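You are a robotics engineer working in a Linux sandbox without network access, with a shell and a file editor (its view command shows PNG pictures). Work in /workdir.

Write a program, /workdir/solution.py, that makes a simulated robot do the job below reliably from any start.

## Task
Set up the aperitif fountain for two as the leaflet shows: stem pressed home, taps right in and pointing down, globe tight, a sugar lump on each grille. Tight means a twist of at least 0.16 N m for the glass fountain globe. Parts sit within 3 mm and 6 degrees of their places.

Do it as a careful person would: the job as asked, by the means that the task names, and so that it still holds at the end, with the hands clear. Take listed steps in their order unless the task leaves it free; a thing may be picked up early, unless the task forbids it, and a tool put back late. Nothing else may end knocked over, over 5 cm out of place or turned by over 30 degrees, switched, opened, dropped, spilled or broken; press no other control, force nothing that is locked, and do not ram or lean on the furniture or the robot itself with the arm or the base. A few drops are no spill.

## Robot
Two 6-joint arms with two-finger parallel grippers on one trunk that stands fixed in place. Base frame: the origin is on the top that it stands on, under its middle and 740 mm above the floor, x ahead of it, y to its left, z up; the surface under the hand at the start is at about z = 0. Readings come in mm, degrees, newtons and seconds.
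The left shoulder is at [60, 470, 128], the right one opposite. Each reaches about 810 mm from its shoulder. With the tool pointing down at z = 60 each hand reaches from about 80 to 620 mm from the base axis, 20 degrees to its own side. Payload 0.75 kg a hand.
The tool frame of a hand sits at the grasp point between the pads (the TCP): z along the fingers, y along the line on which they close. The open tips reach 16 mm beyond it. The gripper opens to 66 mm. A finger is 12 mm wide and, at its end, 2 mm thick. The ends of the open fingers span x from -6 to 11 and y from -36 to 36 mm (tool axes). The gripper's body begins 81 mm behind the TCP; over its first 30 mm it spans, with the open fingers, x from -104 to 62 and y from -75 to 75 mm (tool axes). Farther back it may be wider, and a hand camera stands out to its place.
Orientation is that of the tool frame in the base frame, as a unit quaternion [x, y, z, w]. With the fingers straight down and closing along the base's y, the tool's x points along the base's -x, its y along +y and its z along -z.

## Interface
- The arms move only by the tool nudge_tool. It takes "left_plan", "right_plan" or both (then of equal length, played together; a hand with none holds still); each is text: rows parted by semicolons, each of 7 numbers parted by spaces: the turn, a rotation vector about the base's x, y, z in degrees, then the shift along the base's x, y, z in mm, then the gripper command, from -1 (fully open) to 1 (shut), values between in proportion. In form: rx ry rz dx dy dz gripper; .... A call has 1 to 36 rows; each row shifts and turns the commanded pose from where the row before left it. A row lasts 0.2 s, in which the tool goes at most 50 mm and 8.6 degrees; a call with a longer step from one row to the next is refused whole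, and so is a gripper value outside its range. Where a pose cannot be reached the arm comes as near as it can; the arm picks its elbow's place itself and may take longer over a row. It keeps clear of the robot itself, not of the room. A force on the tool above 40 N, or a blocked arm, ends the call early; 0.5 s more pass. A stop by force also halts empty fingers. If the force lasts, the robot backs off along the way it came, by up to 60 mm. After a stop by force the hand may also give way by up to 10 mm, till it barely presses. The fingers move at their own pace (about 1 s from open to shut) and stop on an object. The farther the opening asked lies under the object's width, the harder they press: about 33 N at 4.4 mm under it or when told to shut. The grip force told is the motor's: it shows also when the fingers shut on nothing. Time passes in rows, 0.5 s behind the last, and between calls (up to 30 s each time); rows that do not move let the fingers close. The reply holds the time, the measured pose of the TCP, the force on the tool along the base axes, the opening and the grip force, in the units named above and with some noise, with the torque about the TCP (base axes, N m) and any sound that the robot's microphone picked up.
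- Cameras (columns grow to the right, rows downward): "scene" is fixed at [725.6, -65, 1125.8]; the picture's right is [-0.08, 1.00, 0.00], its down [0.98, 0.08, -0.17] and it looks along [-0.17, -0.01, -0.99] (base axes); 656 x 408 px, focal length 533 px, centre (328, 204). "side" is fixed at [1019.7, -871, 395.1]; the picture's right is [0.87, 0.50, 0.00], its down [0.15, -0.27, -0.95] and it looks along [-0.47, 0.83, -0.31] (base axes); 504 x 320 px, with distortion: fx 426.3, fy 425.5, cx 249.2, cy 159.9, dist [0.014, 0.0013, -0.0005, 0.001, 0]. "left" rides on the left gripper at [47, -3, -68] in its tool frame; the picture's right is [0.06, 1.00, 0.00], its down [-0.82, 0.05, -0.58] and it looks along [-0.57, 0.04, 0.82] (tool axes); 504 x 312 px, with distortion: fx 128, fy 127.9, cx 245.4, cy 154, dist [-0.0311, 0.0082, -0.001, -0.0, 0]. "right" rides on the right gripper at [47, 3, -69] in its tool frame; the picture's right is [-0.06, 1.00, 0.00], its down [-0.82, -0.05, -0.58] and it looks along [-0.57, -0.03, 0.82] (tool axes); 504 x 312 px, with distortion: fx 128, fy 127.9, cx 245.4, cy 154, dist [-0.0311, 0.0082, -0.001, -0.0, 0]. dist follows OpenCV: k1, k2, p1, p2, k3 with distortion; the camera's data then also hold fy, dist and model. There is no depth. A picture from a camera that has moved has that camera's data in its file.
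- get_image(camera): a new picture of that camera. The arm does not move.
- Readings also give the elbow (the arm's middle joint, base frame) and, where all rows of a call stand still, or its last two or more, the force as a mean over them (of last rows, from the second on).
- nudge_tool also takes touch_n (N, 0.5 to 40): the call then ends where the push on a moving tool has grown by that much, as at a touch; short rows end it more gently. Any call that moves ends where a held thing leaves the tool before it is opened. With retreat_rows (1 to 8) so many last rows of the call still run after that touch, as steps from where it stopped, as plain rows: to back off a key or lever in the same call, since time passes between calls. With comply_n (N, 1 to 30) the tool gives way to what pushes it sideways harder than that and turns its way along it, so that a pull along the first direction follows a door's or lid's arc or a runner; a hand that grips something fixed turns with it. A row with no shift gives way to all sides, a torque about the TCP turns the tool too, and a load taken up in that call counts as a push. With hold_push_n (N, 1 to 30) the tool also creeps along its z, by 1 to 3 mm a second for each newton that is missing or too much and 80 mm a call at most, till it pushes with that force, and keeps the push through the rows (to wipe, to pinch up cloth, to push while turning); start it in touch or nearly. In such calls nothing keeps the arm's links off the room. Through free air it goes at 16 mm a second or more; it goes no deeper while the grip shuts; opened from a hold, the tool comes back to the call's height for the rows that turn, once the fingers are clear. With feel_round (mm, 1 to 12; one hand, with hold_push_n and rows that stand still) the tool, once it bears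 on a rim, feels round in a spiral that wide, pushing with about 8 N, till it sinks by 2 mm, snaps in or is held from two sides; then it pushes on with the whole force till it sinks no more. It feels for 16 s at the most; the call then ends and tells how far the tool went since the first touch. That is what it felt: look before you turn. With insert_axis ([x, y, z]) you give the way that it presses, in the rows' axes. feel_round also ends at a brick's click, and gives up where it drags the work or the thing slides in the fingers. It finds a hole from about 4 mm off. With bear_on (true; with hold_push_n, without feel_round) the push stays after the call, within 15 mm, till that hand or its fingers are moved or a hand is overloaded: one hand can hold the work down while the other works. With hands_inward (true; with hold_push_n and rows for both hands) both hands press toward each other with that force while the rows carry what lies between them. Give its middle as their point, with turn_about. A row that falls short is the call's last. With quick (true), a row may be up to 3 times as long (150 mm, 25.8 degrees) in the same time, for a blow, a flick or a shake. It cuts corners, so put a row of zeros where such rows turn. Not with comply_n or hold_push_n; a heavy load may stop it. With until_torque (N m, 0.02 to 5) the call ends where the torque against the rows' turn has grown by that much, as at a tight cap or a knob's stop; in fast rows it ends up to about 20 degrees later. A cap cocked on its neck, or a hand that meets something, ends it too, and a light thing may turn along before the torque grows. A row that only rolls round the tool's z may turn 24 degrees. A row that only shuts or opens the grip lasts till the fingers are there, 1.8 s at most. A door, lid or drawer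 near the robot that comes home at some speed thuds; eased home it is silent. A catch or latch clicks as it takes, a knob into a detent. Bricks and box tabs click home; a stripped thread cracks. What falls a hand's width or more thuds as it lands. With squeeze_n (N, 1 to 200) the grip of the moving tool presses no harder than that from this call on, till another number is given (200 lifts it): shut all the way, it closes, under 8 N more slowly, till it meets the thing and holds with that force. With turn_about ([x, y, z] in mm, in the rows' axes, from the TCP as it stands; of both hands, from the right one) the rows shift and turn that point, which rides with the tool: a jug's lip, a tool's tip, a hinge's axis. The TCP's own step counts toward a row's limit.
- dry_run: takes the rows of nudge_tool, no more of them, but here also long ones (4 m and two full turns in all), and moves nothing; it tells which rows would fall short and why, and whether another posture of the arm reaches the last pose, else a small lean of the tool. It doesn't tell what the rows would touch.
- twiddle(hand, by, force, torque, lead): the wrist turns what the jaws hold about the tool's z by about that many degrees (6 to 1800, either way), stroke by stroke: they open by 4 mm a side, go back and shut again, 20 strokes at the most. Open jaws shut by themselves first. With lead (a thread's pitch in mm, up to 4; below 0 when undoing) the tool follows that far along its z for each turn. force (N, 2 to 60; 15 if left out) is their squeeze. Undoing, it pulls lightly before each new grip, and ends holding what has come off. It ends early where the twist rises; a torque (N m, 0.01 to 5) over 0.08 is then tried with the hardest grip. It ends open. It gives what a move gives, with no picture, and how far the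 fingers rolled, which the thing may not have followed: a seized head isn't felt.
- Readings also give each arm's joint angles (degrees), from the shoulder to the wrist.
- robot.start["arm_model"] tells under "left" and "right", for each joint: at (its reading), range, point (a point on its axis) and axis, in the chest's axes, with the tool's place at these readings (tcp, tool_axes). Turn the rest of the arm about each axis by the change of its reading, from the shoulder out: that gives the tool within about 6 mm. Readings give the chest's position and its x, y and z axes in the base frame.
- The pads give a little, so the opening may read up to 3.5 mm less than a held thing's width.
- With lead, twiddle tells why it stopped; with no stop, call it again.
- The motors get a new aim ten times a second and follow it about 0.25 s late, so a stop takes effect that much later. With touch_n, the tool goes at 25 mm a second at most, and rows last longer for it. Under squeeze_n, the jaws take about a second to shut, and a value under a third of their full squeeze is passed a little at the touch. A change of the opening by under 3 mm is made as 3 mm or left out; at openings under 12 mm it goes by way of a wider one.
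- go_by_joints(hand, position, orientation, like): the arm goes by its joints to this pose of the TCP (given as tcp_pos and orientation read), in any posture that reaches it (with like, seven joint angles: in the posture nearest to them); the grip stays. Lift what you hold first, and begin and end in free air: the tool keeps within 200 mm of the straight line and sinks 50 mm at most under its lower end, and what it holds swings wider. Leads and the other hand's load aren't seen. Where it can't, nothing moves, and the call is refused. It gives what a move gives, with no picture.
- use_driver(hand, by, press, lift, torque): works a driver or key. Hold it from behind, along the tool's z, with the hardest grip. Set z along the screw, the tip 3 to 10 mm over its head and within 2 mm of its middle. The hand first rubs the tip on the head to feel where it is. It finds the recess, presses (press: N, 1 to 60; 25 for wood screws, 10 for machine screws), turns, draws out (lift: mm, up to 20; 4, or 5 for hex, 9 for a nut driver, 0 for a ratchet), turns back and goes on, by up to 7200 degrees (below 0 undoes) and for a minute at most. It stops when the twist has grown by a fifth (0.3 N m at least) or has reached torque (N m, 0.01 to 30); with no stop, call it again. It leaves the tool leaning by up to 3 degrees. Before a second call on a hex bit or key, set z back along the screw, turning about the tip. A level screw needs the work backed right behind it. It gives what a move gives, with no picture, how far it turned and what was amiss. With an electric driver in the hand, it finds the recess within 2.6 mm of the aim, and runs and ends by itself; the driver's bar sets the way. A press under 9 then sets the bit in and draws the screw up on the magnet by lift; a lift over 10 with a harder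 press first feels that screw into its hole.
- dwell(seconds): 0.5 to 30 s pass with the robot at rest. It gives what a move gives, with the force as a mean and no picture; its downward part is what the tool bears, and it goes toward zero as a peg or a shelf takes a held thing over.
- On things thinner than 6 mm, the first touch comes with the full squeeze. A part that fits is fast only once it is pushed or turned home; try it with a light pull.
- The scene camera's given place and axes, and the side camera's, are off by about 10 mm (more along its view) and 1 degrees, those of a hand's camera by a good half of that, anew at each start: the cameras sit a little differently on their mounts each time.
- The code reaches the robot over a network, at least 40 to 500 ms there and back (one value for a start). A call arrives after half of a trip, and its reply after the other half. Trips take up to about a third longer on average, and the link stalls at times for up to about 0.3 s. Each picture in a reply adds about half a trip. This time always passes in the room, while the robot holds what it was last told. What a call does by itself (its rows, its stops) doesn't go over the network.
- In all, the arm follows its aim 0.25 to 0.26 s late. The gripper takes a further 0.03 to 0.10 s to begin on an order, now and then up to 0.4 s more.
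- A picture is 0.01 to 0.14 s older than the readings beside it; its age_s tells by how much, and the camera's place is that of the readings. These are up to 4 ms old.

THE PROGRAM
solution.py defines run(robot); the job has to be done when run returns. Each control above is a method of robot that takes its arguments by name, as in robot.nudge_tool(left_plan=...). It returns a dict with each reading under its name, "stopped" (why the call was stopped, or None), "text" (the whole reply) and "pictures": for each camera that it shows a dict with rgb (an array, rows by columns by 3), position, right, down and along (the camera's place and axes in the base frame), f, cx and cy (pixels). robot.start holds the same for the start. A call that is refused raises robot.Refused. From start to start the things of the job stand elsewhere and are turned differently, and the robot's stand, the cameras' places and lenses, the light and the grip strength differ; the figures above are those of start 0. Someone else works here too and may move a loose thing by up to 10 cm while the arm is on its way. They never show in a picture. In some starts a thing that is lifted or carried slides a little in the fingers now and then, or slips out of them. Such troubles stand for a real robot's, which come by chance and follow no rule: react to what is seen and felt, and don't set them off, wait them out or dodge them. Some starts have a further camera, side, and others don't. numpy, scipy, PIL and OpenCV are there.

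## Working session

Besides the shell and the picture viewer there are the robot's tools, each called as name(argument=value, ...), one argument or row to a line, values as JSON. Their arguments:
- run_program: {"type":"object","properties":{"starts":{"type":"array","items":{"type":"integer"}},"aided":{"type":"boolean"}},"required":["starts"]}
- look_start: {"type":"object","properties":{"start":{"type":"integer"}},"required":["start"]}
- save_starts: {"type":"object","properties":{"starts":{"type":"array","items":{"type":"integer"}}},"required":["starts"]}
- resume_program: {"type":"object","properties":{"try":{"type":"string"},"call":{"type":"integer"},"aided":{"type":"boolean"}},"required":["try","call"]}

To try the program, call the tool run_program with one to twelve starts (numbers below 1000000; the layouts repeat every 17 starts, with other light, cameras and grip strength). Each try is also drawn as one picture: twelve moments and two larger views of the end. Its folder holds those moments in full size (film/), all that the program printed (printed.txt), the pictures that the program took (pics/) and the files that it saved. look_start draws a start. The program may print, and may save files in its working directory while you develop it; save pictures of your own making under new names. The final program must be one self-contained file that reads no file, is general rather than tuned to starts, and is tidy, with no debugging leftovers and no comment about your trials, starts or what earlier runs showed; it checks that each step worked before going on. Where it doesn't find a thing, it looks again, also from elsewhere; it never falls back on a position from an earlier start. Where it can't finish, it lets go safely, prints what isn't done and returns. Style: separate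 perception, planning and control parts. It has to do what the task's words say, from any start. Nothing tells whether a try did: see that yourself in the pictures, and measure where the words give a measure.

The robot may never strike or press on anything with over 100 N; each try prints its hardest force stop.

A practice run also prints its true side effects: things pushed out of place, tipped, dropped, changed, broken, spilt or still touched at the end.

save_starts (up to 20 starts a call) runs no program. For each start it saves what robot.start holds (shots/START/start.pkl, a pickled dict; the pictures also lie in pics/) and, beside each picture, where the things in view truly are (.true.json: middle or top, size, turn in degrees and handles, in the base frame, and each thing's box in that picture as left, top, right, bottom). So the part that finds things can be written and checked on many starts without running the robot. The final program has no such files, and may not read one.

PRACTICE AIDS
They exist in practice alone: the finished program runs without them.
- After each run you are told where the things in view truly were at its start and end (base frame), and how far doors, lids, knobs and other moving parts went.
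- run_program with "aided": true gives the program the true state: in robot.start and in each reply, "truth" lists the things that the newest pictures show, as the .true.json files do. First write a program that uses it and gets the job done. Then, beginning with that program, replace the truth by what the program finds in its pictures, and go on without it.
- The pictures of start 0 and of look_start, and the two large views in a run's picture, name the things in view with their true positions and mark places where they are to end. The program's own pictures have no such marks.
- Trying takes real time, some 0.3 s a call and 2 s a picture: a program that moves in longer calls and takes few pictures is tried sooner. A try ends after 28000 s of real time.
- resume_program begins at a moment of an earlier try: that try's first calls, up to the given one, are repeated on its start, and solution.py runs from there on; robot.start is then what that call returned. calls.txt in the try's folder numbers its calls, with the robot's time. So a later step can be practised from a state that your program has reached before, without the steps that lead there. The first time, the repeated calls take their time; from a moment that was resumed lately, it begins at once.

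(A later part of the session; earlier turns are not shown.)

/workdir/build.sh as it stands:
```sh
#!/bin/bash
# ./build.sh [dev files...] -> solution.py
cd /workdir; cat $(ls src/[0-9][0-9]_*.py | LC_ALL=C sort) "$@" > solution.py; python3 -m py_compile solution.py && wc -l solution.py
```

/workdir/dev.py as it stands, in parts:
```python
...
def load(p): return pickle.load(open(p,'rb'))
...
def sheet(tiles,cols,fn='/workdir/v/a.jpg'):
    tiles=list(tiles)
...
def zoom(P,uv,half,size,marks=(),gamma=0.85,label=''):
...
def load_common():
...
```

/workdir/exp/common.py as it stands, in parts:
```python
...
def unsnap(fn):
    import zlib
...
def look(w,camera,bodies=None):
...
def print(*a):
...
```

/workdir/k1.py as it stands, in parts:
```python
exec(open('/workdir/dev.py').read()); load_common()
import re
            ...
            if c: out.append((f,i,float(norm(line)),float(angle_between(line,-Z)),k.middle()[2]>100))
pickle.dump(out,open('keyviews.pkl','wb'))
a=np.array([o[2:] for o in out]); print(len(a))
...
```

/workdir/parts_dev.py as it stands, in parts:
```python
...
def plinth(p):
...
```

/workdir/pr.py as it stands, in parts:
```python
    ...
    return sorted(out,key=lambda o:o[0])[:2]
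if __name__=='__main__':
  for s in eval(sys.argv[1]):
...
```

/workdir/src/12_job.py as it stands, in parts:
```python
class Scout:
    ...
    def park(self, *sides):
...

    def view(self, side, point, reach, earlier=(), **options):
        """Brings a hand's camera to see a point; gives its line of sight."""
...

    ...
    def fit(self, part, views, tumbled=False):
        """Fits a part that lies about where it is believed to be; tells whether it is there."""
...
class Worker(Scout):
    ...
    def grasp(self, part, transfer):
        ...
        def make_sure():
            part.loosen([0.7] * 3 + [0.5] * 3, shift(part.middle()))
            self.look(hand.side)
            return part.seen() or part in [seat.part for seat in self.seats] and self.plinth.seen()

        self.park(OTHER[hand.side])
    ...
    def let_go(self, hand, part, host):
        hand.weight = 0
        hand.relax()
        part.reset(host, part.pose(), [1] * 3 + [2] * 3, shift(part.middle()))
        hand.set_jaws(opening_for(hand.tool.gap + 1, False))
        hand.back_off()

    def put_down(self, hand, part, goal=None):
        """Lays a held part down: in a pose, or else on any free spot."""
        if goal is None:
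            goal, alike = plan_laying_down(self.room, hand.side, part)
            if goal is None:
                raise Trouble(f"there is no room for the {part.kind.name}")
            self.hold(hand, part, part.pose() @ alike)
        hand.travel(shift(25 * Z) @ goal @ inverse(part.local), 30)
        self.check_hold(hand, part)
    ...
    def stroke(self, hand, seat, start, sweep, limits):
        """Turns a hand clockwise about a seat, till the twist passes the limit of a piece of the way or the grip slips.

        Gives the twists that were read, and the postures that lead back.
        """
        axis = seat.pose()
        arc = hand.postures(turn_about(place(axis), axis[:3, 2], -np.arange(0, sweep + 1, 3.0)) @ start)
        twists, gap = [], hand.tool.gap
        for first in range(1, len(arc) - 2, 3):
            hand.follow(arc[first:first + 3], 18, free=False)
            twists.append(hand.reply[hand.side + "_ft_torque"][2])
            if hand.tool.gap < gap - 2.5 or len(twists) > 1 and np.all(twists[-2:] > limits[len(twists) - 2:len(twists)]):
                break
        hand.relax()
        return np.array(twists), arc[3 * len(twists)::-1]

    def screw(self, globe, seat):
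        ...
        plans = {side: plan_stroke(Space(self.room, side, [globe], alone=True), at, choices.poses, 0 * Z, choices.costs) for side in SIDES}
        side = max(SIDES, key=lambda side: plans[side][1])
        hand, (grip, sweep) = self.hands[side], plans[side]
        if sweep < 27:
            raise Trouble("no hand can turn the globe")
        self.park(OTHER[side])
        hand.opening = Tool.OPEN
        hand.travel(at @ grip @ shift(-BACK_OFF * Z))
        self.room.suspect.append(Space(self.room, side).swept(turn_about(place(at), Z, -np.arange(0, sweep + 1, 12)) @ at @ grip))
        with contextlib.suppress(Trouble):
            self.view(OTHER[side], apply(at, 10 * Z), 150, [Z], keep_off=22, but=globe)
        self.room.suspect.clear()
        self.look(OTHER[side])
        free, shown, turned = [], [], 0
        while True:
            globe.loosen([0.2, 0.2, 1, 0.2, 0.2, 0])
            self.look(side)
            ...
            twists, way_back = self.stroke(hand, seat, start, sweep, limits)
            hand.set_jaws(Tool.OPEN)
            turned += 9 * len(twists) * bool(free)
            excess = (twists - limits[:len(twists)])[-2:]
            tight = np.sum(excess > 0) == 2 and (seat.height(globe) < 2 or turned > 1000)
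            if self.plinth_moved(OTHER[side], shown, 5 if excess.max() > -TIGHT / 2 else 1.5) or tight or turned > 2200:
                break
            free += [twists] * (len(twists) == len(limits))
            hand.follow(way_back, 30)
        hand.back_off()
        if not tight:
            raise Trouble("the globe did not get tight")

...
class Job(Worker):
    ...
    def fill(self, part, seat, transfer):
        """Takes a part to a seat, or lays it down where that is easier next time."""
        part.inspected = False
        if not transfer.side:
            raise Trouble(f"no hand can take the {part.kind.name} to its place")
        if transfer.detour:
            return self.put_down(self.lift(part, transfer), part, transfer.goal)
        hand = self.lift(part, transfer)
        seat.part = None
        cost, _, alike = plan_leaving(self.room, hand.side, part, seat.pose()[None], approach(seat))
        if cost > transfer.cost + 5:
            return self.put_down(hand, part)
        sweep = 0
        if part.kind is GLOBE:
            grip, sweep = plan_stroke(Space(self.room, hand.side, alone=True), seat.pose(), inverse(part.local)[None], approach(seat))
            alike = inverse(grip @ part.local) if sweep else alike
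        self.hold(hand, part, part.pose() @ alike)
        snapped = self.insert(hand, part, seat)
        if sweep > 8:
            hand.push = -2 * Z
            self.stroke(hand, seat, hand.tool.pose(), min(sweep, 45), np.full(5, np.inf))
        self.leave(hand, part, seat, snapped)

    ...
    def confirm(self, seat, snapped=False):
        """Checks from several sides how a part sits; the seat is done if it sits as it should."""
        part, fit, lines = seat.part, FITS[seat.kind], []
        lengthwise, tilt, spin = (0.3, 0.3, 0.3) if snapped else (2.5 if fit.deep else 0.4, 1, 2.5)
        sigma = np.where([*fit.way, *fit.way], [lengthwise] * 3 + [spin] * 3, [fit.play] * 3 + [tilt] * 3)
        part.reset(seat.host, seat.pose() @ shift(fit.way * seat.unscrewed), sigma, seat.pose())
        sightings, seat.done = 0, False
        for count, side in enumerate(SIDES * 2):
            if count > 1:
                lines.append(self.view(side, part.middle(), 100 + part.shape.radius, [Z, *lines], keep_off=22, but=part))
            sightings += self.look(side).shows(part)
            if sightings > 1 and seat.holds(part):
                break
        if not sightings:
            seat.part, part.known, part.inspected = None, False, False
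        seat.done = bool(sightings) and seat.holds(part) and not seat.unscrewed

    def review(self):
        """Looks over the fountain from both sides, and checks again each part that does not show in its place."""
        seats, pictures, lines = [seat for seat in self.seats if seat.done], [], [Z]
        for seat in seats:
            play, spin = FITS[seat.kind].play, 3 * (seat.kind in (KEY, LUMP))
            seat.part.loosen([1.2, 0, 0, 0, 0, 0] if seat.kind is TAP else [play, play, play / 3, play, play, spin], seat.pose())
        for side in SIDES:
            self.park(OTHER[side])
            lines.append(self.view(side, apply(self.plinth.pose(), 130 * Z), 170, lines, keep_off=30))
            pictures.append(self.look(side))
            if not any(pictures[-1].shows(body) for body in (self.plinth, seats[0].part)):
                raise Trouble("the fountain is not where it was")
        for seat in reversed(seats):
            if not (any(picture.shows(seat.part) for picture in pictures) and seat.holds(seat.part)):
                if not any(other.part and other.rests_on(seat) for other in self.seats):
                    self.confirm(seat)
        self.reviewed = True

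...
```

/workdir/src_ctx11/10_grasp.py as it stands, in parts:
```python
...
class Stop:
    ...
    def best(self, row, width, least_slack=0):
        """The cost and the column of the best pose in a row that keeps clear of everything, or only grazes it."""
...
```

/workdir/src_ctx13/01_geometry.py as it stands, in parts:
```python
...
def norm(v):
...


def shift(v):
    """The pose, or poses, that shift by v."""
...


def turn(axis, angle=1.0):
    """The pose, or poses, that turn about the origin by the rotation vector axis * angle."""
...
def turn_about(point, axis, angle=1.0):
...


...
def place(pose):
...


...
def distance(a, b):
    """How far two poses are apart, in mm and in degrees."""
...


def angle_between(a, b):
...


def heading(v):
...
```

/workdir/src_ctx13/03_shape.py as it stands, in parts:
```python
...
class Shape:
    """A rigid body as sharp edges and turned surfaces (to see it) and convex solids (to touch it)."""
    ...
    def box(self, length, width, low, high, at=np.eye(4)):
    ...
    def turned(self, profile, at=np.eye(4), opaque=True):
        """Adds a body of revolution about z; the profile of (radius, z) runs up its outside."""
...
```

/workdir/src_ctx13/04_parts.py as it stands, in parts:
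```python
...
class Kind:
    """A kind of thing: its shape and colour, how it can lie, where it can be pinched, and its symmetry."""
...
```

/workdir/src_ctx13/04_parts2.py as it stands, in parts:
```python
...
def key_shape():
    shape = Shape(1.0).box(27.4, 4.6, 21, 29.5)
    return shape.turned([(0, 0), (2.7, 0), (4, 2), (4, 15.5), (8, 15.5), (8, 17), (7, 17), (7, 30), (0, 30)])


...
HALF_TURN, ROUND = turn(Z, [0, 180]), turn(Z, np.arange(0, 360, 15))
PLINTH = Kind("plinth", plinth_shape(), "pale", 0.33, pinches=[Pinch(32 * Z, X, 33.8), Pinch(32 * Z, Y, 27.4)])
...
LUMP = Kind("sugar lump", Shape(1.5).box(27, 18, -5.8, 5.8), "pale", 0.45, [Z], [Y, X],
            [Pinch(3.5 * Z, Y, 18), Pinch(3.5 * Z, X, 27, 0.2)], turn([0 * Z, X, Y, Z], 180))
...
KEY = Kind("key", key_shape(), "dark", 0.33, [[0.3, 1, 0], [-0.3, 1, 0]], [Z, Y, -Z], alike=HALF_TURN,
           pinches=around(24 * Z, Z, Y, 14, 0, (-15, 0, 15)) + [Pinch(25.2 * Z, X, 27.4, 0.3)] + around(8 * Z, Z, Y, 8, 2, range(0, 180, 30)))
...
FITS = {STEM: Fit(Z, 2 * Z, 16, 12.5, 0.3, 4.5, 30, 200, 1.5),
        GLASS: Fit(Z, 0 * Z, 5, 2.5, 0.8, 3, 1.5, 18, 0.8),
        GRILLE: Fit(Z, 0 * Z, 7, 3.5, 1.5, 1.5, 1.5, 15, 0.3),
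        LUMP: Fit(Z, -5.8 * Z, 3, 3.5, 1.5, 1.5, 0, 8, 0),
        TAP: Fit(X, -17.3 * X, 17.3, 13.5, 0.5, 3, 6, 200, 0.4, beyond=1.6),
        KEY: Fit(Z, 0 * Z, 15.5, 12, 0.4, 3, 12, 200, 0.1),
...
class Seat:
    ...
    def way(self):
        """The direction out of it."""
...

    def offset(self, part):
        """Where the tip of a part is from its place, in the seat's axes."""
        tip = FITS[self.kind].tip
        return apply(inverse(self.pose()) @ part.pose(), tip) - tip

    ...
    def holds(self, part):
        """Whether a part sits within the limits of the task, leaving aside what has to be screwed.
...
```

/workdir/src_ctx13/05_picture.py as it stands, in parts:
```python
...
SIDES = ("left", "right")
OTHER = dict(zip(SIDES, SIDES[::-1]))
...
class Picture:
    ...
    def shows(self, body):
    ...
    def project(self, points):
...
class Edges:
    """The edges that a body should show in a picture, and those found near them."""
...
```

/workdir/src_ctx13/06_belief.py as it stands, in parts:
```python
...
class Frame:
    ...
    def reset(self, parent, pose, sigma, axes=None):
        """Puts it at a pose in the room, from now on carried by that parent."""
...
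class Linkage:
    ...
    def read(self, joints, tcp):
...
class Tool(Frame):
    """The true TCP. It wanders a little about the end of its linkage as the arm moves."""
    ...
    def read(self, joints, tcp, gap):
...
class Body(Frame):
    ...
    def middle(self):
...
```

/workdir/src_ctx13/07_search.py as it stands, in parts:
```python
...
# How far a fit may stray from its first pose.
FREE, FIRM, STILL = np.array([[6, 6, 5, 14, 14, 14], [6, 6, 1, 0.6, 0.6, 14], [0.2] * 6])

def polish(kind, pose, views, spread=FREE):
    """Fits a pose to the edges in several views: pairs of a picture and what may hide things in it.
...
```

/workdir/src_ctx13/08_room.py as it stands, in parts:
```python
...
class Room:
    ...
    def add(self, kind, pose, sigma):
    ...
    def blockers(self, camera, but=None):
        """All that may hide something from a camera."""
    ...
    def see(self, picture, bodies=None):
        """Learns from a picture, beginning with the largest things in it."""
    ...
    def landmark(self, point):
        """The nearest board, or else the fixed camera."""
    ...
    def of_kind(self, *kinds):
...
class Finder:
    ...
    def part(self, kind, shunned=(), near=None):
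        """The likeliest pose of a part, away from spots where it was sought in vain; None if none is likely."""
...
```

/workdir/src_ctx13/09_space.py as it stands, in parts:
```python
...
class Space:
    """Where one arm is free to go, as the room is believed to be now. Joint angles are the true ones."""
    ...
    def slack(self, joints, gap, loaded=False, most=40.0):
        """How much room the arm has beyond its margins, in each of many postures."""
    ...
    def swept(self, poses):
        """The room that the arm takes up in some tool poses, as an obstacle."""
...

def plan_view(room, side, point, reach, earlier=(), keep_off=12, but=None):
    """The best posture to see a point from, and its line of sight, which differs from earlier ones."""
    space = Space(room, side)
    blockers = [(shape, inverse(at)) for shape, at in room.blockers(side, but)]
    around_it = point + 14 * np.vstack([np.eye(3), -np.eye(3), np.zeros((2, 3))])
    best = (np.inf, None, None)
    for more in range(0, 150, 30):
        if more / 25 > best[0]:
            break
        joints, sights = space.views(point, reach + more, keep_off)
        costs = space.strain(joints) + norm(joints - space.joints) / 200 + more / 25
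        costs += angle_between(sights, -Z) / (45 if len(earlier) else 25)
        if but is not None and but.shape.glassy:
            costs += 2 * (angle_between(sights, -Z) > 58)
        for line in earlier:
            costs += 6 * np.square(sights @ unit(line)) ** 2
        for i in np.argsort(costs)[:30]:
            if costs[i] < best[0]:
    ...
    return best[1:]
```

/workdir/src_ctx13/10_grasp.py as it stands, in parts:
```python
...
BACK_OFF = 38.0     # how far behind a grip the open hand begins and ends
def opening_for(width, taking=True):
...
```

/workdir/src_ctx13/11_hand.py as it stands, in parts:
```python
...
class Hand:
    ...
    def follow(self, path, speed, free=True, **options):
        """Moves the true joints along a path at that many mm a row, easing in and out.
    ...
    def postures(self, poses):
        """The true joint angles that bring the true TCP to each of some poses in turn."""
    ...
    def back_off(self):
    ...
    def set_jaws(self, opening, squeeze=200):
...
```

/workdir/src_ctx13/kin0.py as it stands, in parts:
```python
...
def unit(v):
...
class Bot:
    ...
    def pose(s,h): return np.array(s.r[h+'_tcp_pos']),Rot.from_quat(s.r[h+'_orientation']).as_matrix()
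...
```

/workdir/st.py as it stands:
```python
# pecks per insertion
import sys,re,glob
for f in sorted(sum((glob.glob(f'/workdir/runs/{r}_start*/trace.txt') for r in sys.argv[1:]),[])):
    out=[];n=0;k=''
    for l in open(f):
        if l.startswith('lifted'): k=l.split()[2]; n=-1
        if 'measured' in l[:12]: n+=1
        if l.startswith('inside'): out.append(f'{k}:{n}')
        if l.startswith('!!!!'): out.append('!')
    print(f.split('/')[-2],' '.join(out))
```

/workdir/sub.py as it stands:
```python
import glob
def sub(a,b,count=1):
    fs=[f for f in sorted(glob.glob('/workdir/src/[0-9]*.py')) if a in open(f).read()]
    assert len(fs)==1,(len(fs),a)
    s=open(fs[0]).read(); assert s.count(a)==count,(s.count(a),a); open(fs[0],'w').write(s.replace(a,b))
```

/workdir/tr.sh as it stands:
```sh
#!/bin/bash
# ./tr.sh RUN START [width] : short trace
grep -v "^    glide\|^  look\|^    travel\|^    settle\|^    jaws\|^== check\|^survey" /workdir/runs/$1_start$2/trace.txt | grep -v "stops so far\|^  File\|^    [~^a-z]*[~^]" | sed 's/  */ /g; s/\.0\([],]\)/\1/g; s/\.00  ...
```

```bash
cd /workdir && export OMP_NUM_THREADS=1; cat > k2.py <<'E'
exec(open('/workdir/dev.py').read()); load_common()
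V=[v for v in load('keyviews.pkl') if v[3]<float(os.environ.get('TILT',45)) and v[4]==int(os.environ.get('SEATED',1))]
def cases():
    seen=set()
    for f,i,d,tilt,seated in V:
        room,P,T=unsnap(f); k=room.of_kind(KEY)[i]
        key=(f.split('/')[1],i,round(d/4),round(tilt/2))
        if key in seen: continue
        seen.add(key)
        room.see(P,[b for b in room.bodies if b.kind is not KEY]); P.pose=room.cameras[P.camera].pose()
        ref=room.of_kind(PLINTH)[0] if seated else room.landmark(k.middle())
        c=[t for t in T if 'size' in t and (t['name'].endswith('plinth') if seated else t['name'].startswith('board')) and norm((t['centre']-ref.middle())[:2])<60]
        if not c: continue
        t=min((t for t in T if t['name'].endswith('key')),key=lambda t:norm(t['centre']-k.middle()))
        rot=(heading(ref.pose()[:3,0])-c[0]['yaw']+45)%90-45
        yield f,room,P,k,t['yaw']+rot,d,tilt
def err(pose,yaw): return (heading(pose[:3,0])-yaw+90)%180-90
if __name__=='__main__':
    tiles=[]
    for f,room,P,k,yaw,d,tilt in cases():
        e0=err(k.pose(),yaw); row=[]
        state=copy.deepcopy((room.belief.covariance,[copy.copy(getattr(m,'local',getattr(m,'values',None))) for m in room.belief.members]))
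        for start in (-9,0,9):
            room.belief.covariance=state[0].copy()
            for m,v in zip(room.belief.members,state[1]): setattr(m,'local' if hasattr(m,'local') else 'values',v)
            k.reset(k.parent,k.pose()@turn(Z,start-e0),[.6,.6,.6,1,1,10],k.pose())
            room.see(P,[k]); row+=[err(k.pose(),yaw)]
        print(f[5:].replace('/st/',' '),'d %.0f tilt %.0f prior %.1f'%(d,tilt,e0),np.round(row,1),k.match and round(k.match,2))
        uv=P.project(k.middle()); half=P.focal[0]*26/d
        tiles.append(zoom(P,uv,half,230,[(Edges(P,k.shape,k.pose(),room.blockers(P.camera,k)).pixels,(0,0,255))],label='%s %.0f'%(f[5:8]+f[14:].replace('/st/',':')[:7],row[1])))
    sheet(tiles[:36],6)
E
python3 k2.py
```

```text
027_start4 0550_right.z d 138 tilt 12 prior 1.2 [-1.1 -0.5  0. ] 0.41
030_start0 0764_right.z d 134 tilt 10 prior -3.3 [-0.1  0.5  0.5] 0.55
030_start0 0803_left.z d 136 tilt 16 prior -2.1 [-15.2   5.3  11. ] 0.59
030_start1 0770_right.z d 115 tilt 23 prior 1.0 [-2.7 -1.2  2.6] 0.5
030_start1 0812_left.z d 129 tilt 21 prior 0.1 [2.  3.8 4.8] 0.38
030_start3 0619_right.z d 190 tilt 10 prior -3.2 [0.8 0.8 1. ] 0.54
030_start9 0554_left.z d 128 tilt 40 prior 0.8 [-9.  12.  13.5] 0.37
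030_start9 0583_right.z d 185 tilt 7 prior 1.7 [-9. -0.  9.] 0.3
030_start9 0584_left.z d 138 tilt 43 prior -2.5 [-0.6  3.1  2.7] 0.47
030_start9 0586_right.z d 186 tilt 7 prior 1.7 [0.3 1.3 2.4] 0.37
030_start9 0587_left.z d 135 tilt 44 prior -2.1 [-0.   1.5  2. ] 0.44
030_start9 0599_right.z d 188 tilt 7 prior 1.7 [1.2 1.7 1.9] 0.44
032_start10 0605_left.z d 135 tilt 19 prior 0.7 [2.1 4.3 9. ] 0.33
032_start10 0706_right.z d 180 tilt 12 prior 2.0 [-0.8 -0.5 -0.4] 0.37
032_start10 0831_right.z d 146 tilt 45 prior 0.9 [-3.  -2.4 -0.4] 0.5
032_start11 0619_left.z d 102 tilt 43 prior 2.2 [2.  2.4 2.6] 0.54
032_start11 0661_right.z d 182 tilt 14 prior -2.0 [-9.  0.  9.] 0.28
032_start11 0665_right.z d 166 tilt 15 prior -2.0 [-9.  0.  9.] 0.31
032_start11 0679_right.z d 154 tilt 17 prior -1.2 [0.4 0.3 9. ] 0.27
032_start11 0690_right.z d 159 tilt 17 prior -0.8 [-4.  -3.1 16.2] 0.49
033_start10 0735_right.z d 146 tilt 45 prior 1.3 [-3.2 -2.3 -1.2] 0.53
033_start10 0816_right.z d 142 tilt 44 prior 1.0 [-1.4 -0.6 -0. ] 0.45
033_start10 0848_right.z d 141 tilt 43 prior 0.8 [-1.8 -1.3 -0.3] 0.51
033_start10 0920_left.z d 111 tilt 25 prior 2.0 [-0.3 -0.3 -0.3] 0.38
034_start13 0610_left.z d 132 tilt 43 prior -1.8 [-2.1 -1.9  8.9] 0.4
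034_start13 0654_right.z d 186 tilt 24 prior -1.2 [-9.  0.  9.] 0.17
034_start13 0654_right.z d 186 tilt 25 prior -4.1 [-9.  0.  9.] 0.17
034_start14 0594_right.z d 190 tilt 12 prior -2.4 [-0.7 -0.5 -0.2] 0.36
034_start14 0606_right.z d 178 tilt 13 prior -2.4 [-0.3  0.1  0.6] 0.36
034_start15 0482_left.z d 144 tilt 45 prior -2.0 [0.1 0.  0.2] 0.35
034_start15 0529_left.z d 131 tilt 10 prior -0.0 [-0.9 -0.9 -0.8] 0.5
034_start15 0541_left.z d 103 tilt 5 prior 4.3 [0.3 0.3 0.3] 0.52
034_start15 0542_left.z d 101 tilt 5 prior 1.4 [0.4 0.4 0.4] 0.48
034_start15 0599_right.z d 184 tilt 11 prior -0.8 [-9.  0.  9.] 0.3
034_start15 0600_left.z d 109 tilt 24 prior 4.0 [-0.1 -0.   9. ] 0.31
034_start15 0604_left.z d 109 tilt 23 prior 3.9 [-9.  -0.   0.6] 0.33
034_start15 0617_right.z d 171 tilt 11 prior -0.8 [-9.  -0.2  0.2] 0.36
034_start15 0904_left.z d 133 tilt 12 prior 1.7 [-9.9 -1.  -0.4] 0.41
034_start15 0906_left.z d 109 tilt 9 prior 0.5 [-0.4 -0.1  0. ] 0.54
034_start15 0920_left.z d 129 tilt 13 prior -0.4 [-1.4 -1.5  2. ] 0.34
034_start8 0692_right.z d 190 tilt 21 prior 5.7 [-9. -0.  9.] 0.26
034_start8 0699_right.z d 177 tilt 22 prior 5.4 [-9. -0.  9.] 0.25
034_start8 0708_right.z d 184 tilt 20 prior 5.1 [-1.  -0.8 -0.6] 0.35
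```

View /workdir/v/a.jpg

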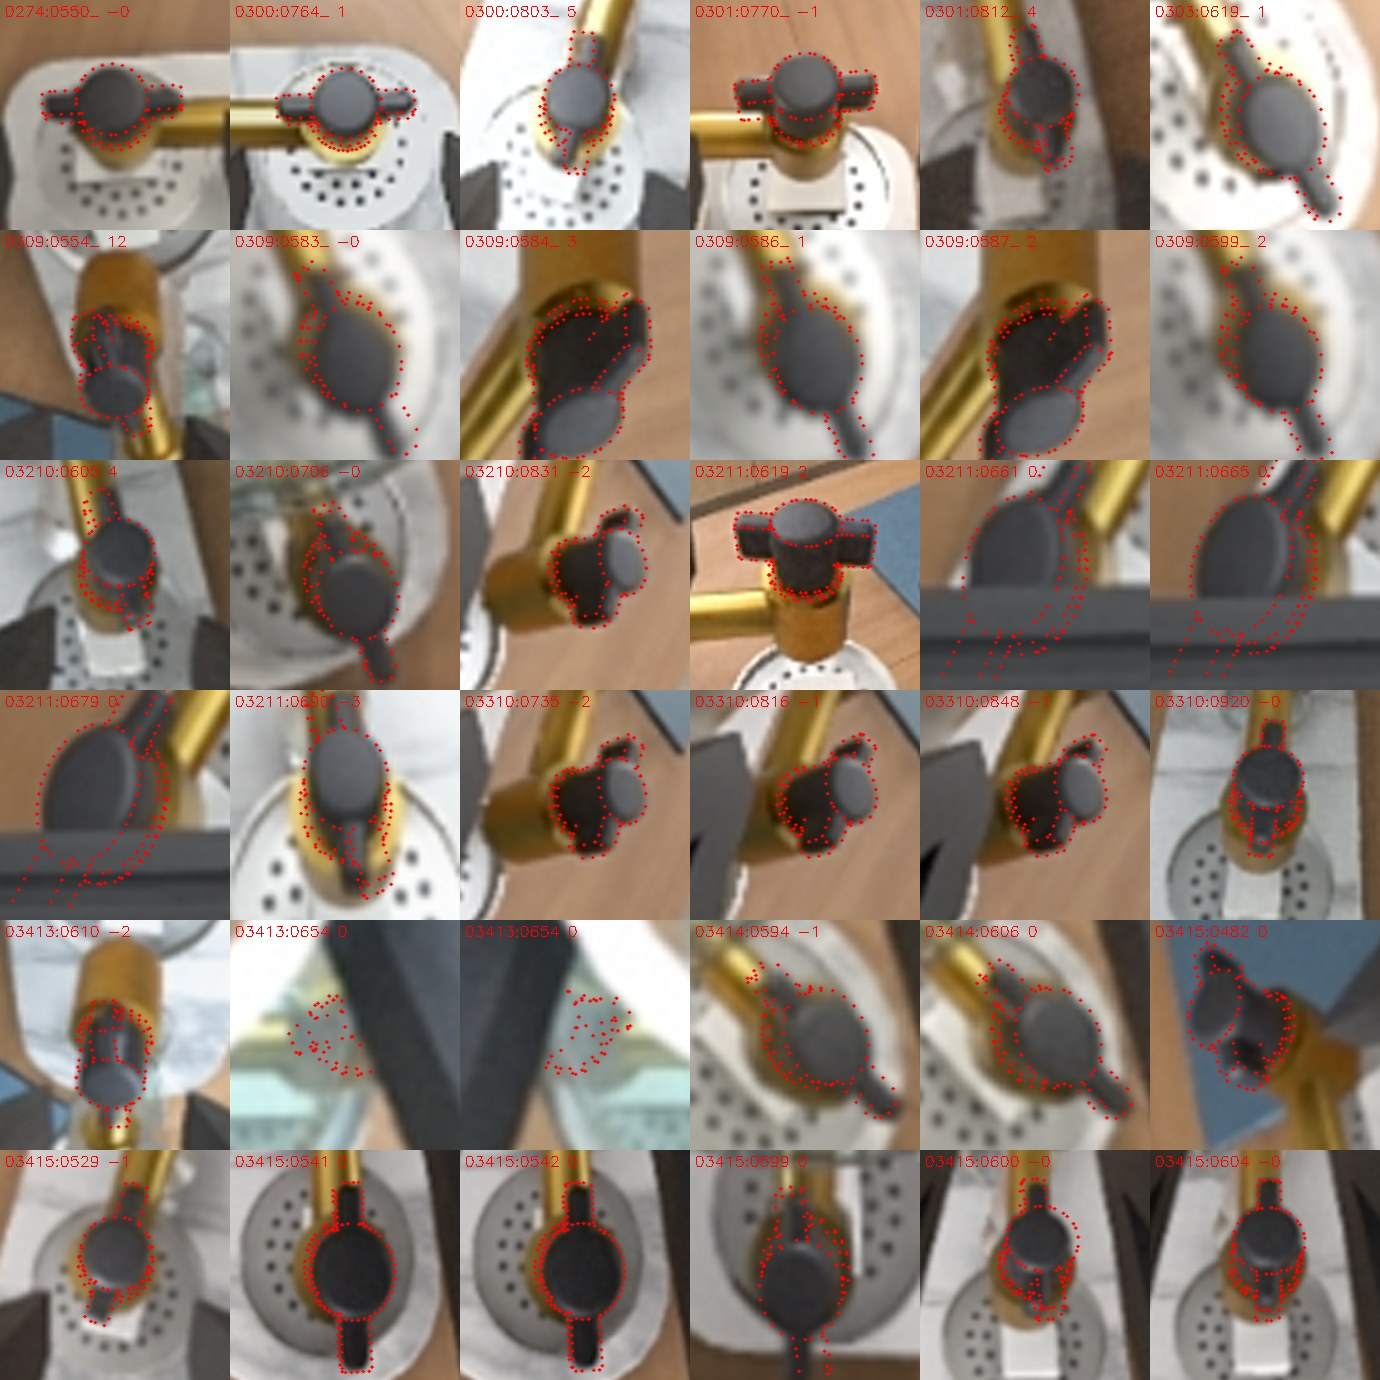

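```bash
cd /workdir && export OMP_NUM_THREADS=1; cat > k3.py <<'E'
__name__='x'; exec(open('k2.py').read())
def mk(shade,collar,L=27.4,W=4.6,R=7,top=29.5,low=21):
    s=Shape(1.0,shade=shade).box(L,W,low,top)
    s.turned([(0,0),(2.7,0),(4,2),(4,15.5),(8,15.5),(8,17),(7,17),(7,30),(0,30)] if collar else [(0,0),(2.7,0),(4,2),(4,15.5),(R,15.5),(R,30),(0,30)])
    return Kind('k',s,'dark',0.33,alike=HALF_TURN)
VAR=dict(base=mk(0,1),shade=mk(-1,1),nocollar=mk(-1,0),short=mk(-1,0,26.6,4.3))
res={k:[] for k in VAR}; info=[]
for f,room,P,k,yaw,d,tilt in cases():
    views=[(P,room.blockers(P.camera,k))]; e0=err(k.pose(),yaw); line=unit(k.middle()-place(P.pose)); lx=np.degrees(np.arcsin(abs(line@k.pose()[:3,0])))
    s=''
    for name,K in VAR.items():
        fits=[polish(K,k.pose()@turn(Z,a-e0),views,np.array([.8,.8,.5,.7,.7,8])) for a in range(-27,28,6)]
        pose,m,merit=max(fits,key=lambda x:x[2]); res[name].append((err(pose,yaw),m)); s+='  %5.1f %.2f'%res[name][-1]
    info.append((d,tilt,lx)); print(f[5:].replace('/st/',' ')[:20].ljust(21),'d %3.0f tilt %2.0f along %2.0f'%(d,tilt,lx),s)
info=np.array(info)
for name in VAR:
    r=np.array(res[name]); ok=r[:,1]>0.33; print(name,ok.sum(),'rms',np.sqrt(np.mean(r[ok,0]**2)).round(2),'med',np.median(np.abs(r[ok,0])).round(2),'match',r[ok,1].mean().round(2))
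E
time python3 k3.py
```

```text
027_start4 0550_righ  d 138 tilt 12 along  3     0.2 0.42    0.1 0.41   -0.4 0.45   -0.3 0.49
030_start0 0764_righ  d 134 tilt 10 along  0     0.5 0.55    0.4 0.55   -0.1 0.60   -0.3 0.59
030_start0 0803_left  d 136 tilt 16 along 14   -17.1 0.55  -17.4 0.52   12.7 0.51   -0.7 0.49
030_start1 0770_righ  d 115 tilt 23 along  1     2.3 0.49    1.3 0.43    2.1 0.48    0.3 0.52
030_start1 0812_left  d 129 tilt 21 along 16     5.1 0.38    5.1 0.38    4.7 0.38    3.6 0.42
030_start3 0619_righ  d 190 tilt 10 along  8     0.8 0.54    0.8 0.54    1.0 0.62    0.6 0.61
030_start9 0554_left  d 128 tilt 40 along 37    14.5 0.37   13.4 0.36   14.3 0.39   14.5 0.39
030_start9 0583_righ  d 185 tilt  7 along  7    -0.2 0.30    2.3 0.33    3.8 0.39    3.3 0.41
030_start9 0584_left  d 138 tilt 43 along 29     3.2 0.49    3.7 0.47    3.7 0.50    2.0 0.53
030_start9 0586_righ  d 186 tilt  7 along  8     1.3 0.37   -0.7 0.38    5.0 0.37    1.2 0.41
030_start9 0587_left  d 135 tilt 44 along 29     3.0 0.47    3.5 0.48    2.7 0.49    1.8 0.53
030_start9 0599_righ  d 188 tilt  7 along  7     4.3 0.45    4.8 0.45    0.7 0.50    1.7 0.56
032_start10 0605_lef  d 135 tilt 19 along 16     4.9 0.37    4.2 0.35    2.6 0.42    2.5 0.43
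032_start10 0706_rig  d 180 tilt 12 along 12    -0.2 0.36   -0.2 0.35    0.8 0.36    0.0 0.39
032_start10 0831_rig  d 146 tilt 45 along 28    -3.9 0.53   -2.1 0.50   -4.7 0.50   -2.9 0.56
032_start11 0619_lef  d 102 tilt 43 along  3     1.2 0.58    1.4 0.55    1.3 0.65    2.5 0.67
032_start11 0661_rig  d 182 tilt 14 along  4     5.5 0.26    6.4 0.23    0.2 0.26    0.2 0.26
032_start11 0665_rig  d 166 tilt 15 along  4    12.5 0.30    0.3 0.25   -0.4 0.29   23.1 0.25
032_start11 0679_rig  d 154 tilt 17 along  4     0.4 0.32    0.8 0.29    0.5 0.30    1.4 0.31
032_start11 0690_rig  d 159 tilt 17 along 15    -3.7 0.52    0.3 0.49   -0.2 0.50    0.3 0.50
033_start10 0735_rig  d 146 tilt 45 along 28    -3.6 0.53   -3.9 0.51   -2.3 0.52   -2.2 0.58
033_start10 0816_rig  d 142 tilt 44 along 31    -1.9 0.47   -1.4 0.44   -1.6 0.48    0.0 0.50
033_start10 0848_rig  d 141 tilt 43 along 31    -2.5 0.50   -0.9 0.48   -2.7 0.51   -1.0 0.56
033_start10 0920_lef  d 111 tilt 25 along 22    -0.1 0.41   -0.8 0.42   -0.8 0.47   -0.8 0.46
034_start13 0610_lef  d 132 tilt 43 along 40    -1.9 0.45   25.3 0.44   -1.1 0.51   -5.0 0.48
034_start13 0654_rig  d 186 tilt 24 along 25   -35.9 0.19   -5.3 0.18   -0.3 0.23   -0.7 0.21
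034_start13 0654_rig  d 186 tilt 25 along 25    31.2 0.16    4.7 0.20   24.2 0.20    6.6 0.23
034_start14 0594_rig  d 190 tilt 12 along  8     0.8 0.31   -0.1 0.32    0.0 0.40   -0.7 0.41
034_start14 0606_rig  d 178 tilt 13 along  9     0.0 0.34   15.0 0.35    0.4 0.40   -0.4 0.43
034_start15 0482_lef  d 144 tilt 45 along 34    -0.5 0.34    1.9 0.33    1.7 0.37    0.2 0.41
034_start15 0529_lef  d 131 tilt 10 along  7    -1.0 0.50   -0.7 0.50   -1.0 0.55   -1.8 0.55
034_start15 0541_lef  d 103 tilt  5 along  3     0.1 0.52    0.4 0.48    0.5 0.54    0.4 0.55
034_start15 0542_lef  d 101 tilt  5 along  2     0.4 0.46    0.2 0.41    0.3 0.46    0.7 0.52
034_start15 0599_rig  d 184 tilt 11 along 13    13.6 0.34   -3.0 0.31   -1.4 0.35   -0.7 0.39
034_start15 0600_lef  d 109 tilt 24 along 20     0.4 0.34   -2.5 0.33   -0.0 0.36   -2.1 0.43
034_start15 0604_lef  d 109 tilt 23 along 20     0.2 0.32   -0.3 0.32   -0.4 0.37   -0.9 0.37
034_start15 0617_rig  d 171 tilt 11 along 13    -0.1 0.35   -0.1 0.33   -0.2 0.41    0.2 0.45
034_start15 0904_lef  d 133 tilt 12 along 10    -0.5 0.43   -0.8 0.42   -1.1 0.45   -1.4 0.43
034_start15 0906_lef  d 109 tilt  9 along  6    -0.1 0.53    0.1 0.53    0.1 0.58    0.6 0.62
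034_start15 0920_lef  d 129 tilt 13 along 11    -0.8 0.38   -0.8 0.40   -1.8 0.48   -1.4 0.49
034_start8 0692_righ  d 190 tilt 21 along 18    -7.3 0.31   -7.4 0.30   -3.3 0.25   -4.8 0.30
034_start8 0699_righ  d 177 tilt 22 along 19    -6.4 0.25   -0.3 0.27   -6.0 0.24   -1.8 0.24
034_start8 0708_righ  d 184 tilt 20 along  6    -0.2 0.38    0.1 0.39   -0.8 0.38   -0.4 0.42
base 33 rms 5.04 med 1.19 match 0.44
shade 32 rms 6.8 med 1.09 match 0.44
nocollar 36 rms 3.77 med 1.11 match 0.46
short 36 rms 2.96 med 0.88 match 0.49
real	0m36.134s
user	0m35.927s
sys	0m0.192s
```

```bash
cd /workdir && export OMP_NUM_THREADS=1; cat > k4.py <<'E'
import os
__name__='x'; os.environ['TILT']='95'
C=[]
for seated in (0,1):
    os.environ['SEATED']=str(seated); exec(open('k2.py').read())
    V=[v for v in V if v[2]<135]
    cs=[(P,room.blockers(P.camera,k),k.pose()@turn(Z,-err(k.pose(),yaw)),seated) for f,room,P,k,yaw,d,tilt in cases()]
    C+=cs[::max(1,len(cs)//35)]
print(len(C))
def mk(p,shade=-1):
    s=Shape(1.0,shade=shade).box(p['L'],p['W'],p['low'],p['top'])
    s.turned([(0,0),(2.7,0),(4,2),(4,p['foot']),(p['R'],p['foot']),(p['R'],p['head']),(0,p['head'])])
    return Kind('k',s,'dark',0.33,alike=HALF_TURN)
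def score(p,shade=-1):
    K=mk(p,shade); return np.mean([polish(K,pose,[(P,b)],np.array([1,1,1,1,1,1.]))[1:] for P,b,pose,s in C],0)
p=dict(L=26.6,W=4.3,low=21,top=29.5,foot=15.5,R=7,head=30); best=score(p); print(best,score(p,0))
print('old',np.mean([polish(KEY,pose,[(P,b)],np.array([1,1,1,1,1,1.]))[1:] for P,b,pose,s in C],0))
for step in (0.8,0.4):
  for k in p:
    for sgn in (1,-1):
        moved=False
        while True:
            q=dict(p); q[k]+=sgn*step*(0.5 if k in 'RW' else 1); s=score(q)
            if s[1]>best[1]+0.0005: p,best,moved=q,s,True
            else: break
        if moved: break
    print(k,p[k],best.round(4),flush=True)
print(p)
E
time python3 k4.py; python3 tools_show.py 8 | grep -i key
```

```text
86
[0.45 0.79] [0.49 0.83]
old [0.46 0.81]
L 26.6 [0.45 0.79]
W 4.3 [0.45 0.79]
low 21 [0.45 0.79]
top 29.5 [0.45 0.79]
foot 17.1 [0.48 0.81]
R 7 [0.48 0.81]
head 30 [0.48 0.81]
L 27.0 [0.48 0.81]
W 4.1 [0.49 0.82]
low 21 [0.49 0.82]
top 29.5 [0.49 0.82]
foot 16.700000000000003 [0.48 0.82]
R 7 [0.48 0.82]
head 30 [0.48 0.82]
{'L': 27.0, 'W': 4.1, 'low': 21, 'top': 29.5, 'foot': 16.700000000000003, 'R': 7, 'head': 30}
  black tap key      [517, -274, 23] yaw 72 tilt 0 
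  black tap key      [569, 440, 23] yaw 144 tilt 0 
real	1m13.865s
user	1m11.194s
sys	0m2.562s
```

```bash
cd /workdir && python3 - <<'E'
from sub import sub
sub('''    shape = Shape(1.0).box(27.4, 4.6, 21, 29.5)
    return shape.turned([(0, 0), (2.7, 0), (4, 2), (4, 15.5), (8, 15.5), (8, 17), (7, 17), (7, 30), (0, 30)])''',
'''    return Shape(1.0).box(27, 4.2, 21, 29.5).turned([(0, 0), (2.7, 0), (4, 2), (4, 16.7), (7, 16.7), (7, 30), (0, 30)])''')
sub('''def plan_view(room, side, point, reach, earlier=(), keep_off=12, but=None):
    """The best posture to see a point from, and its line of sight, which differs from earlier ones."""''',
'''def plan_view(room, side, point, reach, earlier=(), keep_off=12, but=None, square_to=0 * Z):
    """The best posture to see a point from, and its line of sight: unlike earlier ones, and square to some direction."""''')
sub('''        costs += angle_between(sights, -Z) / (45 if len(earlier) else 25)
''','''        costs += angle_between(sights, -Z) / (45 if len(earlier) else 25) + np.square(sights @ square_to / 0.13)
''')
sub('''FREE, FIRM, STILL = np.array([[6, 6, 5, 14, 14, 14], [6, 6, 1, 0.6, 0.6, 14], [0.2] * 6])''',
'''FREE, FIRM, SPUN, STILL = np.array([[6, 6, 5, 14, 14, 14], [6, 6, 1, 0.6, 0.6, 14], [0.8, 0.8, 0.5, 0.7, 0.7, 8], [0.2] * 6])''')
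sub('''            return part.seen() or part in [seat.part for seat in self.seats] and self.plinth.seen()
''','''            return part.seen() or any(seat.part is part and (seat.host.seen() or self.plinth.seen()) for seat in self.seats)
''')
sub('''        hand.set_jaws(opening_for(hand.tool.gap + 1, False))
        hand.back_off()
''','''        hand.set_jaws(opening_for(hand.tool.gap + 1, False))
        self.make_way(hand)
        hand.back_off()

    def make_way(self, hand, turns=np.eye(4)[None]):
        """Parks the other arm if a hand would come near it, as it goes through some turns and backs off."""
        space = Space(self.room, hand.side, self.room.bodies)
        poses = (turns @ hand.tool.pose())[:, None] @ shift(-np.outer([0, BACK_OFF / 2, BACK_OFF], Z))
        if space.slack(space.postures(poses), Tool.OPEN).min() < 8:
            self.park(OTHER[hand.side])
''')
sub('''            hand.follow(way_back, 30)
        hand.back_off()
''','''            hand.follow(way_back, 30)
        self.make_way(hand)
        hand.back_off()
''')
sub('''        if sweep > 8:
            hand.push = -2 * Z
''','''        if sweep > 8:
            self.make_way(hand, seat.turns(min(sweep, 45), 9))
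            hand.push = -2 * Z
''')
sub('''        axis = seat.pose()
        arc = hand.postures(turn_about(place(axis), axis[:3, 2], -np.arange(0, sweep + 1, 3.0)) @ start)
''','''        arc = hand.postures(seat.turns(sweep, 3) @ start)
''')
sub('''swept(turn_about(place(at), Z, -np.arange(0, sweep + 1, 12)) @ at @ grip))''','''swept(seat.turns(sweep, 12) @ at @ grip))''')
sub('''    def offset(self, part):
        """Where the tip''','''    def turns(self, sweep, step):
        """Turns about it, clockwise and in steps, up to some angle."""
        return turn_about(place(self.pose()), self.way(), -np.arange(0, sweep + 1.0, step))

    def offset(self, part):
        """Where the tip''')
sub('''        if not sightings:
            seat.part, part.known, part.inspected = None, False, False
        seat.done = bool(sightings) and seat.holds(part) and not seat.unscrewed
''','''        if not sightings:
            seat.part, part.known, part.inspected = None, False, False
        elif seat.kind is KEY:
            self.gauge_spin(part, seat)
        seat.done = bool(sightings) and seat.holds(part) and not seat.unscrewed

    def gauge_spin(self, key, seat):
        """Sees from above how a key is turned, for it spins freely in its tap."""
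        for side in SIDES if key.middle()[1] > 0 else SIDES[::-1]:
            self.park(OTHER[side])
            self.view(side, key.middle(), 100, keep_off=18, but=key, square_to=seat.pose()[:3, 0])
            views = [(self.look(side), self.room.blockers(side, key))]
            pose, match, _ = max((polish(KEY, key.pose() @ turn(Z, angle), views, SPUN) for angle in range(-90, 90, 6)), key=lambda fit: fit[2])
            if match > KEY.least_match + 0.05:
                return key.reset(seat.host, min(pose @ KEY.alike, key=lambda alike: distance(alike, seat.pose())[1]), SPUN / [1, 1, 1, 1, 1, 8])
''')
sub('''            if not (any(picture.shows(seat.part) for picture in pictures) and seat.holds(seat.part)):''',
'''            if seat.kind is KEY or not (any(picture.shows(seat.part) for picture in pictures) and seat.holds(seat.part)):''')
sub('''        """Looks over the fountain from both sides, and checks again each part that does not show in its place."""''',
'''        """Looks over the fountain from both sides, and checks again the keys and each part that does not show in its place."""''')
sub('''            play, spin = FITS[seat.kind].play, 3 * (seat.kind in (KEY, LUMP))''','''            play, spin = FITS[seat.kind].play, 3 * (seat.kind is LUMP)''')
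E
./build.sh exp/common.py; ./tr.sh 034 13 200 | grep -B12 -A6 "!!!! Tr"; grep -B22 "!!!! Tr" runs/034_start13/trace.txt | cut -c1-220; python3 st.py 034
```

```text
2920 solution.py
 fit 266 lump True 0.85 [585, 464, 12] -32 24 est [585.96 460.39 12.68] 148.48 24.75
 fit 266 tap True 0.57 [567, 397, 18] -160 15 est [567.82 394.07 18.5 ] -159.25 15.10
choose lump left cost 1.37 width 18 tilt 20.05 xup -0.34
lifted 275 lump [ 1.4 0.1 -0.2 -0.5 -1.2 -0.4] 0.79 [586, 465, 57] -32 23 est [587.21 461.04 58.01] -31.74 22.93
 measured 282 [408, 34, 125] -50 2 est [409.14 29.96 125.73] -49.39 0.23
 measured 285 [409, 34, 119] -50 2 est [409.46 30. 119.85] -49.48 0.63
 pressed 292 left -0.64 push 1.50 
 measured 295 [409, 34, 111] -50 2 est [409.38 30.02 111.49] -49.51 2.49
centred 295 [ 0.17 0.47 1.44 -0.25 -2.39 -0.09]
inside 295 [ 0.17 0.47 1.44 -0.25 -2.39 -0.09]
CONFIRM 300 lump True [-0.3 0.6 0.6 0.1 0.4 -0.1] [409, 34, 110] -50 0 plinth [454, -20, 19] -50.00
choose lump right cost 5.29 width 27 tilt 39.98 xup -0.64
!!!! Trouble: the fingers did not get hold of the sugar lump as planned.
 slow fit_lying 4s
 fit 322 lump True 0.74 [579, -456, 13] -102 28 est [ 580.36 -461.16 12.64] 76.72 30.53
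choose lump right cost 3.33 width 18 tilt 10 xup 0.17
lifted 334 lump [-3. -0.6 -3.7 0.1 -9.3 1. ] 0.63 [576, -455, 54] -103 28 est [ 577.8 -461.95 55.54] -105.60 38.36
 pressed 341 left 9.38 push 1.50 
put down 344 [567, -221, 34] 73 11 est [ 567.65 -223.27 17.12] 72.03 0.49
  look 294 left board:0.91 board:0.63 plinth:0.65 grille:0.45 grille:0.41 stem:0.56 glass:0.10 glass:0.48 lump:0.62 (0.9s)
  look 295 right board:0.43 plinth:0.60 grille:0.43 stem:0.40 glass:0.30 lump:0.59 (1.3s)
  measured 295 [409.0, 34.0, 111.0] -50.00 2 est [409.38  30.02 111.49] -49.51 2.49
centred 295 [ 0.17  0.47  1.44 -0.25 -2.39 -0.09]
inside 295 [ 0.17  0.47  1.44 -0.25 -2.39 -0.09]
    jaws 297 (26.5,) gap 26.40 grip 0.10
    glide 298 l miss [ 0.1 -0.3 -0.7  0.1 -0.  -0.1] push 0.00 F [-0.5 -0.5 -2.4] T [-0.1  -0.08  0.  ] gap 26.40 sur [-0.12 -1.26 -0.36 -0.04  0.2   0.16]
  look 299 left board:0.64 board:0.65 plinth:0.71 grille:0.53 grille:0.50 stem:0.49 globe:0.59 glass:0.05 glass:0.30 lump:0.78 (0.9s)
  look 300 right board:0.53 plinth:0.61 grille:0.48 stem:0.40 glass:0.30 lump:0.76 (0.8s)
CONFIRM 300 lump True [-0.3  0.6  0.6  0.1  0.4 -0.1] [409.0, 34.0, 110.0] -50.00 0 plinth [454.0, -20.0, 19.0] -50.00
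== checkpoint 300 next
choose lump right cost 5.29 width 27 tilt 39.98 xup -0.64
    travel 301 l q [  0. -20. 100.  -0.  90.  -0.] miss 
    travel 303 r q [ -8.  18. 113.  64.  25. -43.] miss [ 0.5  1.4 -1.6 -0.1 -0.   0.2]
  look 304 right board:0.69 lump:0.74 (0.8s)
    glide 305 r miss [ 1.5  0.9  2.2  0.3 -0.2  0.3] push 0.00 F [-1.8  0.5  0.2] T [-0.03  0.02 -0.01] gap 42.00 sur [ 0.09  0.4   0.13  0.3  -0.5  -0.28]
  look 306 right board:0.70 lump:0.73 (0.7s)
    settle 308 r 0.8 [-0.6  0.3  1.2 -0.5 -0.2 -0.7]
    glide 309 r miss [ 2.6  0.7  4.5  0.1 -0.7  0. ] push 0.00 F [-0.8 -0.5  1.9] T [-0.01 -0.01 -0.01] gap 42.00 sur [ 0.08  0.59 -0.03 -0.48  0.09  0.39]
    settle 312 r 3.7 [ 1.3  0.7  3.3 -1.4 -0.9 -1.3]
    jaws 313 (np.int64(42),) gap 41.30 grip 0.00
    glide 314 r miss [-1.6  0.6 -2.9  0.1  0.1  0.2] push 0.00 F [ 4.  -0.4 -2.1] T [-0.06 -0.02 -0.1 ] gap 42.00 sur [-0.09 -1.14  0.15 -1.2   0.13  1.34]
!!!! Trouble: the fingers did not get hold of the sugar lump as planned.
034_start13 stem:1 glass:1 glass:1 grille:3 grille:2 lump:2 ! lump:2 lump:2 tap:2 tap:2 key:2 key:2 globe:2 !
034_start14 stem:1 glass:1 glass:1 grille:3 grille:2 lump:4 lump:5 tap:4 tap:2 key:2 key:2 globe:2 !
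034_start15 stem:1 glass:1 glass:1 grille:2 grille:3 lump:2 lump:3 tap:2 tap:2 key:2 key:2 globe:2 !
034_start8 stem:1 glass:2 glass:1 grille:3 grille:3 lump:2 lump:2 tap:5 tap:5 key:4 key:2 globe:2 ! ! !
```

```bash
cd /workdir && ls runs/034_start8/ck | tail -8; ls runs/034_start14/ck | tail -6; ls runs/034_start8/ck/09[34]*_next.pkl | head -1 | sed 's#^#/workdir/#' > exp/resume.txt; cat exp/resume.txt
```

```text
0669_next.pkl
0708_next.pkl
0942_next.pkl
0954_next.pkl
0957_recover.pkl
0961_next.pkl
0970_recover.pkl
0974_next.pkl
0515_next.pkl
0559_next.pkl
0569_next.pkl
0616_next.pkl
0890_next.pkl
0900_next.pkl
/workdir/runs/034_start8/ck/0942_next.pkl
```

resume_program(
  try="034_start8",
  call=942,
  aided=true,
)

```text
start 8: the program ran to its end; ended at 2296 s after 119 calls; force stops 0; side effects: none; picture: runs/035_start8/film.png
truly, at the start (base frame, mm): marble fountain plinth middle [538.0, 87.0, 19.0], turned 1.0 degrees; aperitif glass middle [635.0, -301.0, 49.0], turned 1.0 degrees; sugar grille middle [609.0, -212.0, 16.0], turned 86.0 degrees; sugar lump middle [562.0, -372.0, 9.0], turned -12.0 degrees; brass fountain tap middle [540.0, -199.0, 28.0], turned -94.0 degrees; black tap key middle [517.0, -274.0, 23.0], turned 72.0 degrees; aperitif glass middle [588.0, 304.0, 49.0], turned -179.0 degrees; sugar grille middle [633.0, 487.0, 15.0], turned 77.0 degrees; sugar lump middle [596.0, 564.0, 13.0], turned 142.0 degrees; brass fountain tap middle [500.0, 408.0, 18.0], turned 134.0 degrees; black tap key middle [569.0, 440.0, 23.0], turned 144.0 degrees; fountain stem middle [377.0, 389.0, 19.0], turned 112.0 degrees; glass fountain globe middle [415.0, -146.0, 60.0], turned -145.0 degrees; aperitif fountain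 leaflet middle [183.0, 102.0, 133.0], turned 86.0 degrees; board with fountain globe middle [514.0, -205.0, 15.0], turned 86.0 degrees; board with fountain stem middle [512.0, 390.0, 15.0], turned 104.0 degrees
truly, at the end (base frame, mm): marble fountain plinth middle [462.0, 76.0, 19.0], turned 28.0 degrees; aperitif glass middle [400.0, 44.0, 61.0], turned -14.0 degrees; sugar grille middle [401.0, 43.0, 103.0], turned 80.0 degrees; sugar lump middle [401.0, 44.0, 110.0], turned -152.0 degrees; brass fountain tap middle [424.0, 57.0, 159.0], turned -153.0 degrees; aperitif glass middle [523.0, 109.0, 61.0], turned 74.0 degrees; sugar grille middle [523.0, 108.0, 103.0], turned -15.0 degrees; sugar lump middle [523.0, 108.0, 110.0], turned 28.0 degrees; brass fountain tap middle [499.0, 96.0, 159.0], turned 29.0 degrees; black tap key middle [524.0, 109.0, 176.0], turned 28.0 degrees; fountain stem middle [462.0, 76.0, 104.0], turned 28.0 degrees; glass fountain globe middle [460.0, 75.0, 228.0], turned -161.0 degrees; striped t-shirt middle [326.0, -476.0, 31.0], its own corners (two of the hem, then the upper outer ends) [[292.0, -448.0, 2.0], [350.0, -459.0, 1.0], [412.0, -444.0, 1.0], [278.0, -513.0, 1.0]], the middle of its top edge [391.0, -495.0, 19.0], 20% lying open; board with fountain stem middle [512.0, 390.0, 15.0], turned 104.0 degrees; board with fountain globe middle [515.0, -205.0, 15.0], turned 86.0 degrees; aperitif fountain leaflet middle [183.0, 102.0, 133.0], turned 86.0 degrees
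Trouble: the key is not where it was.
Trouble: the key is not where it was.
The fountain is set up.
```

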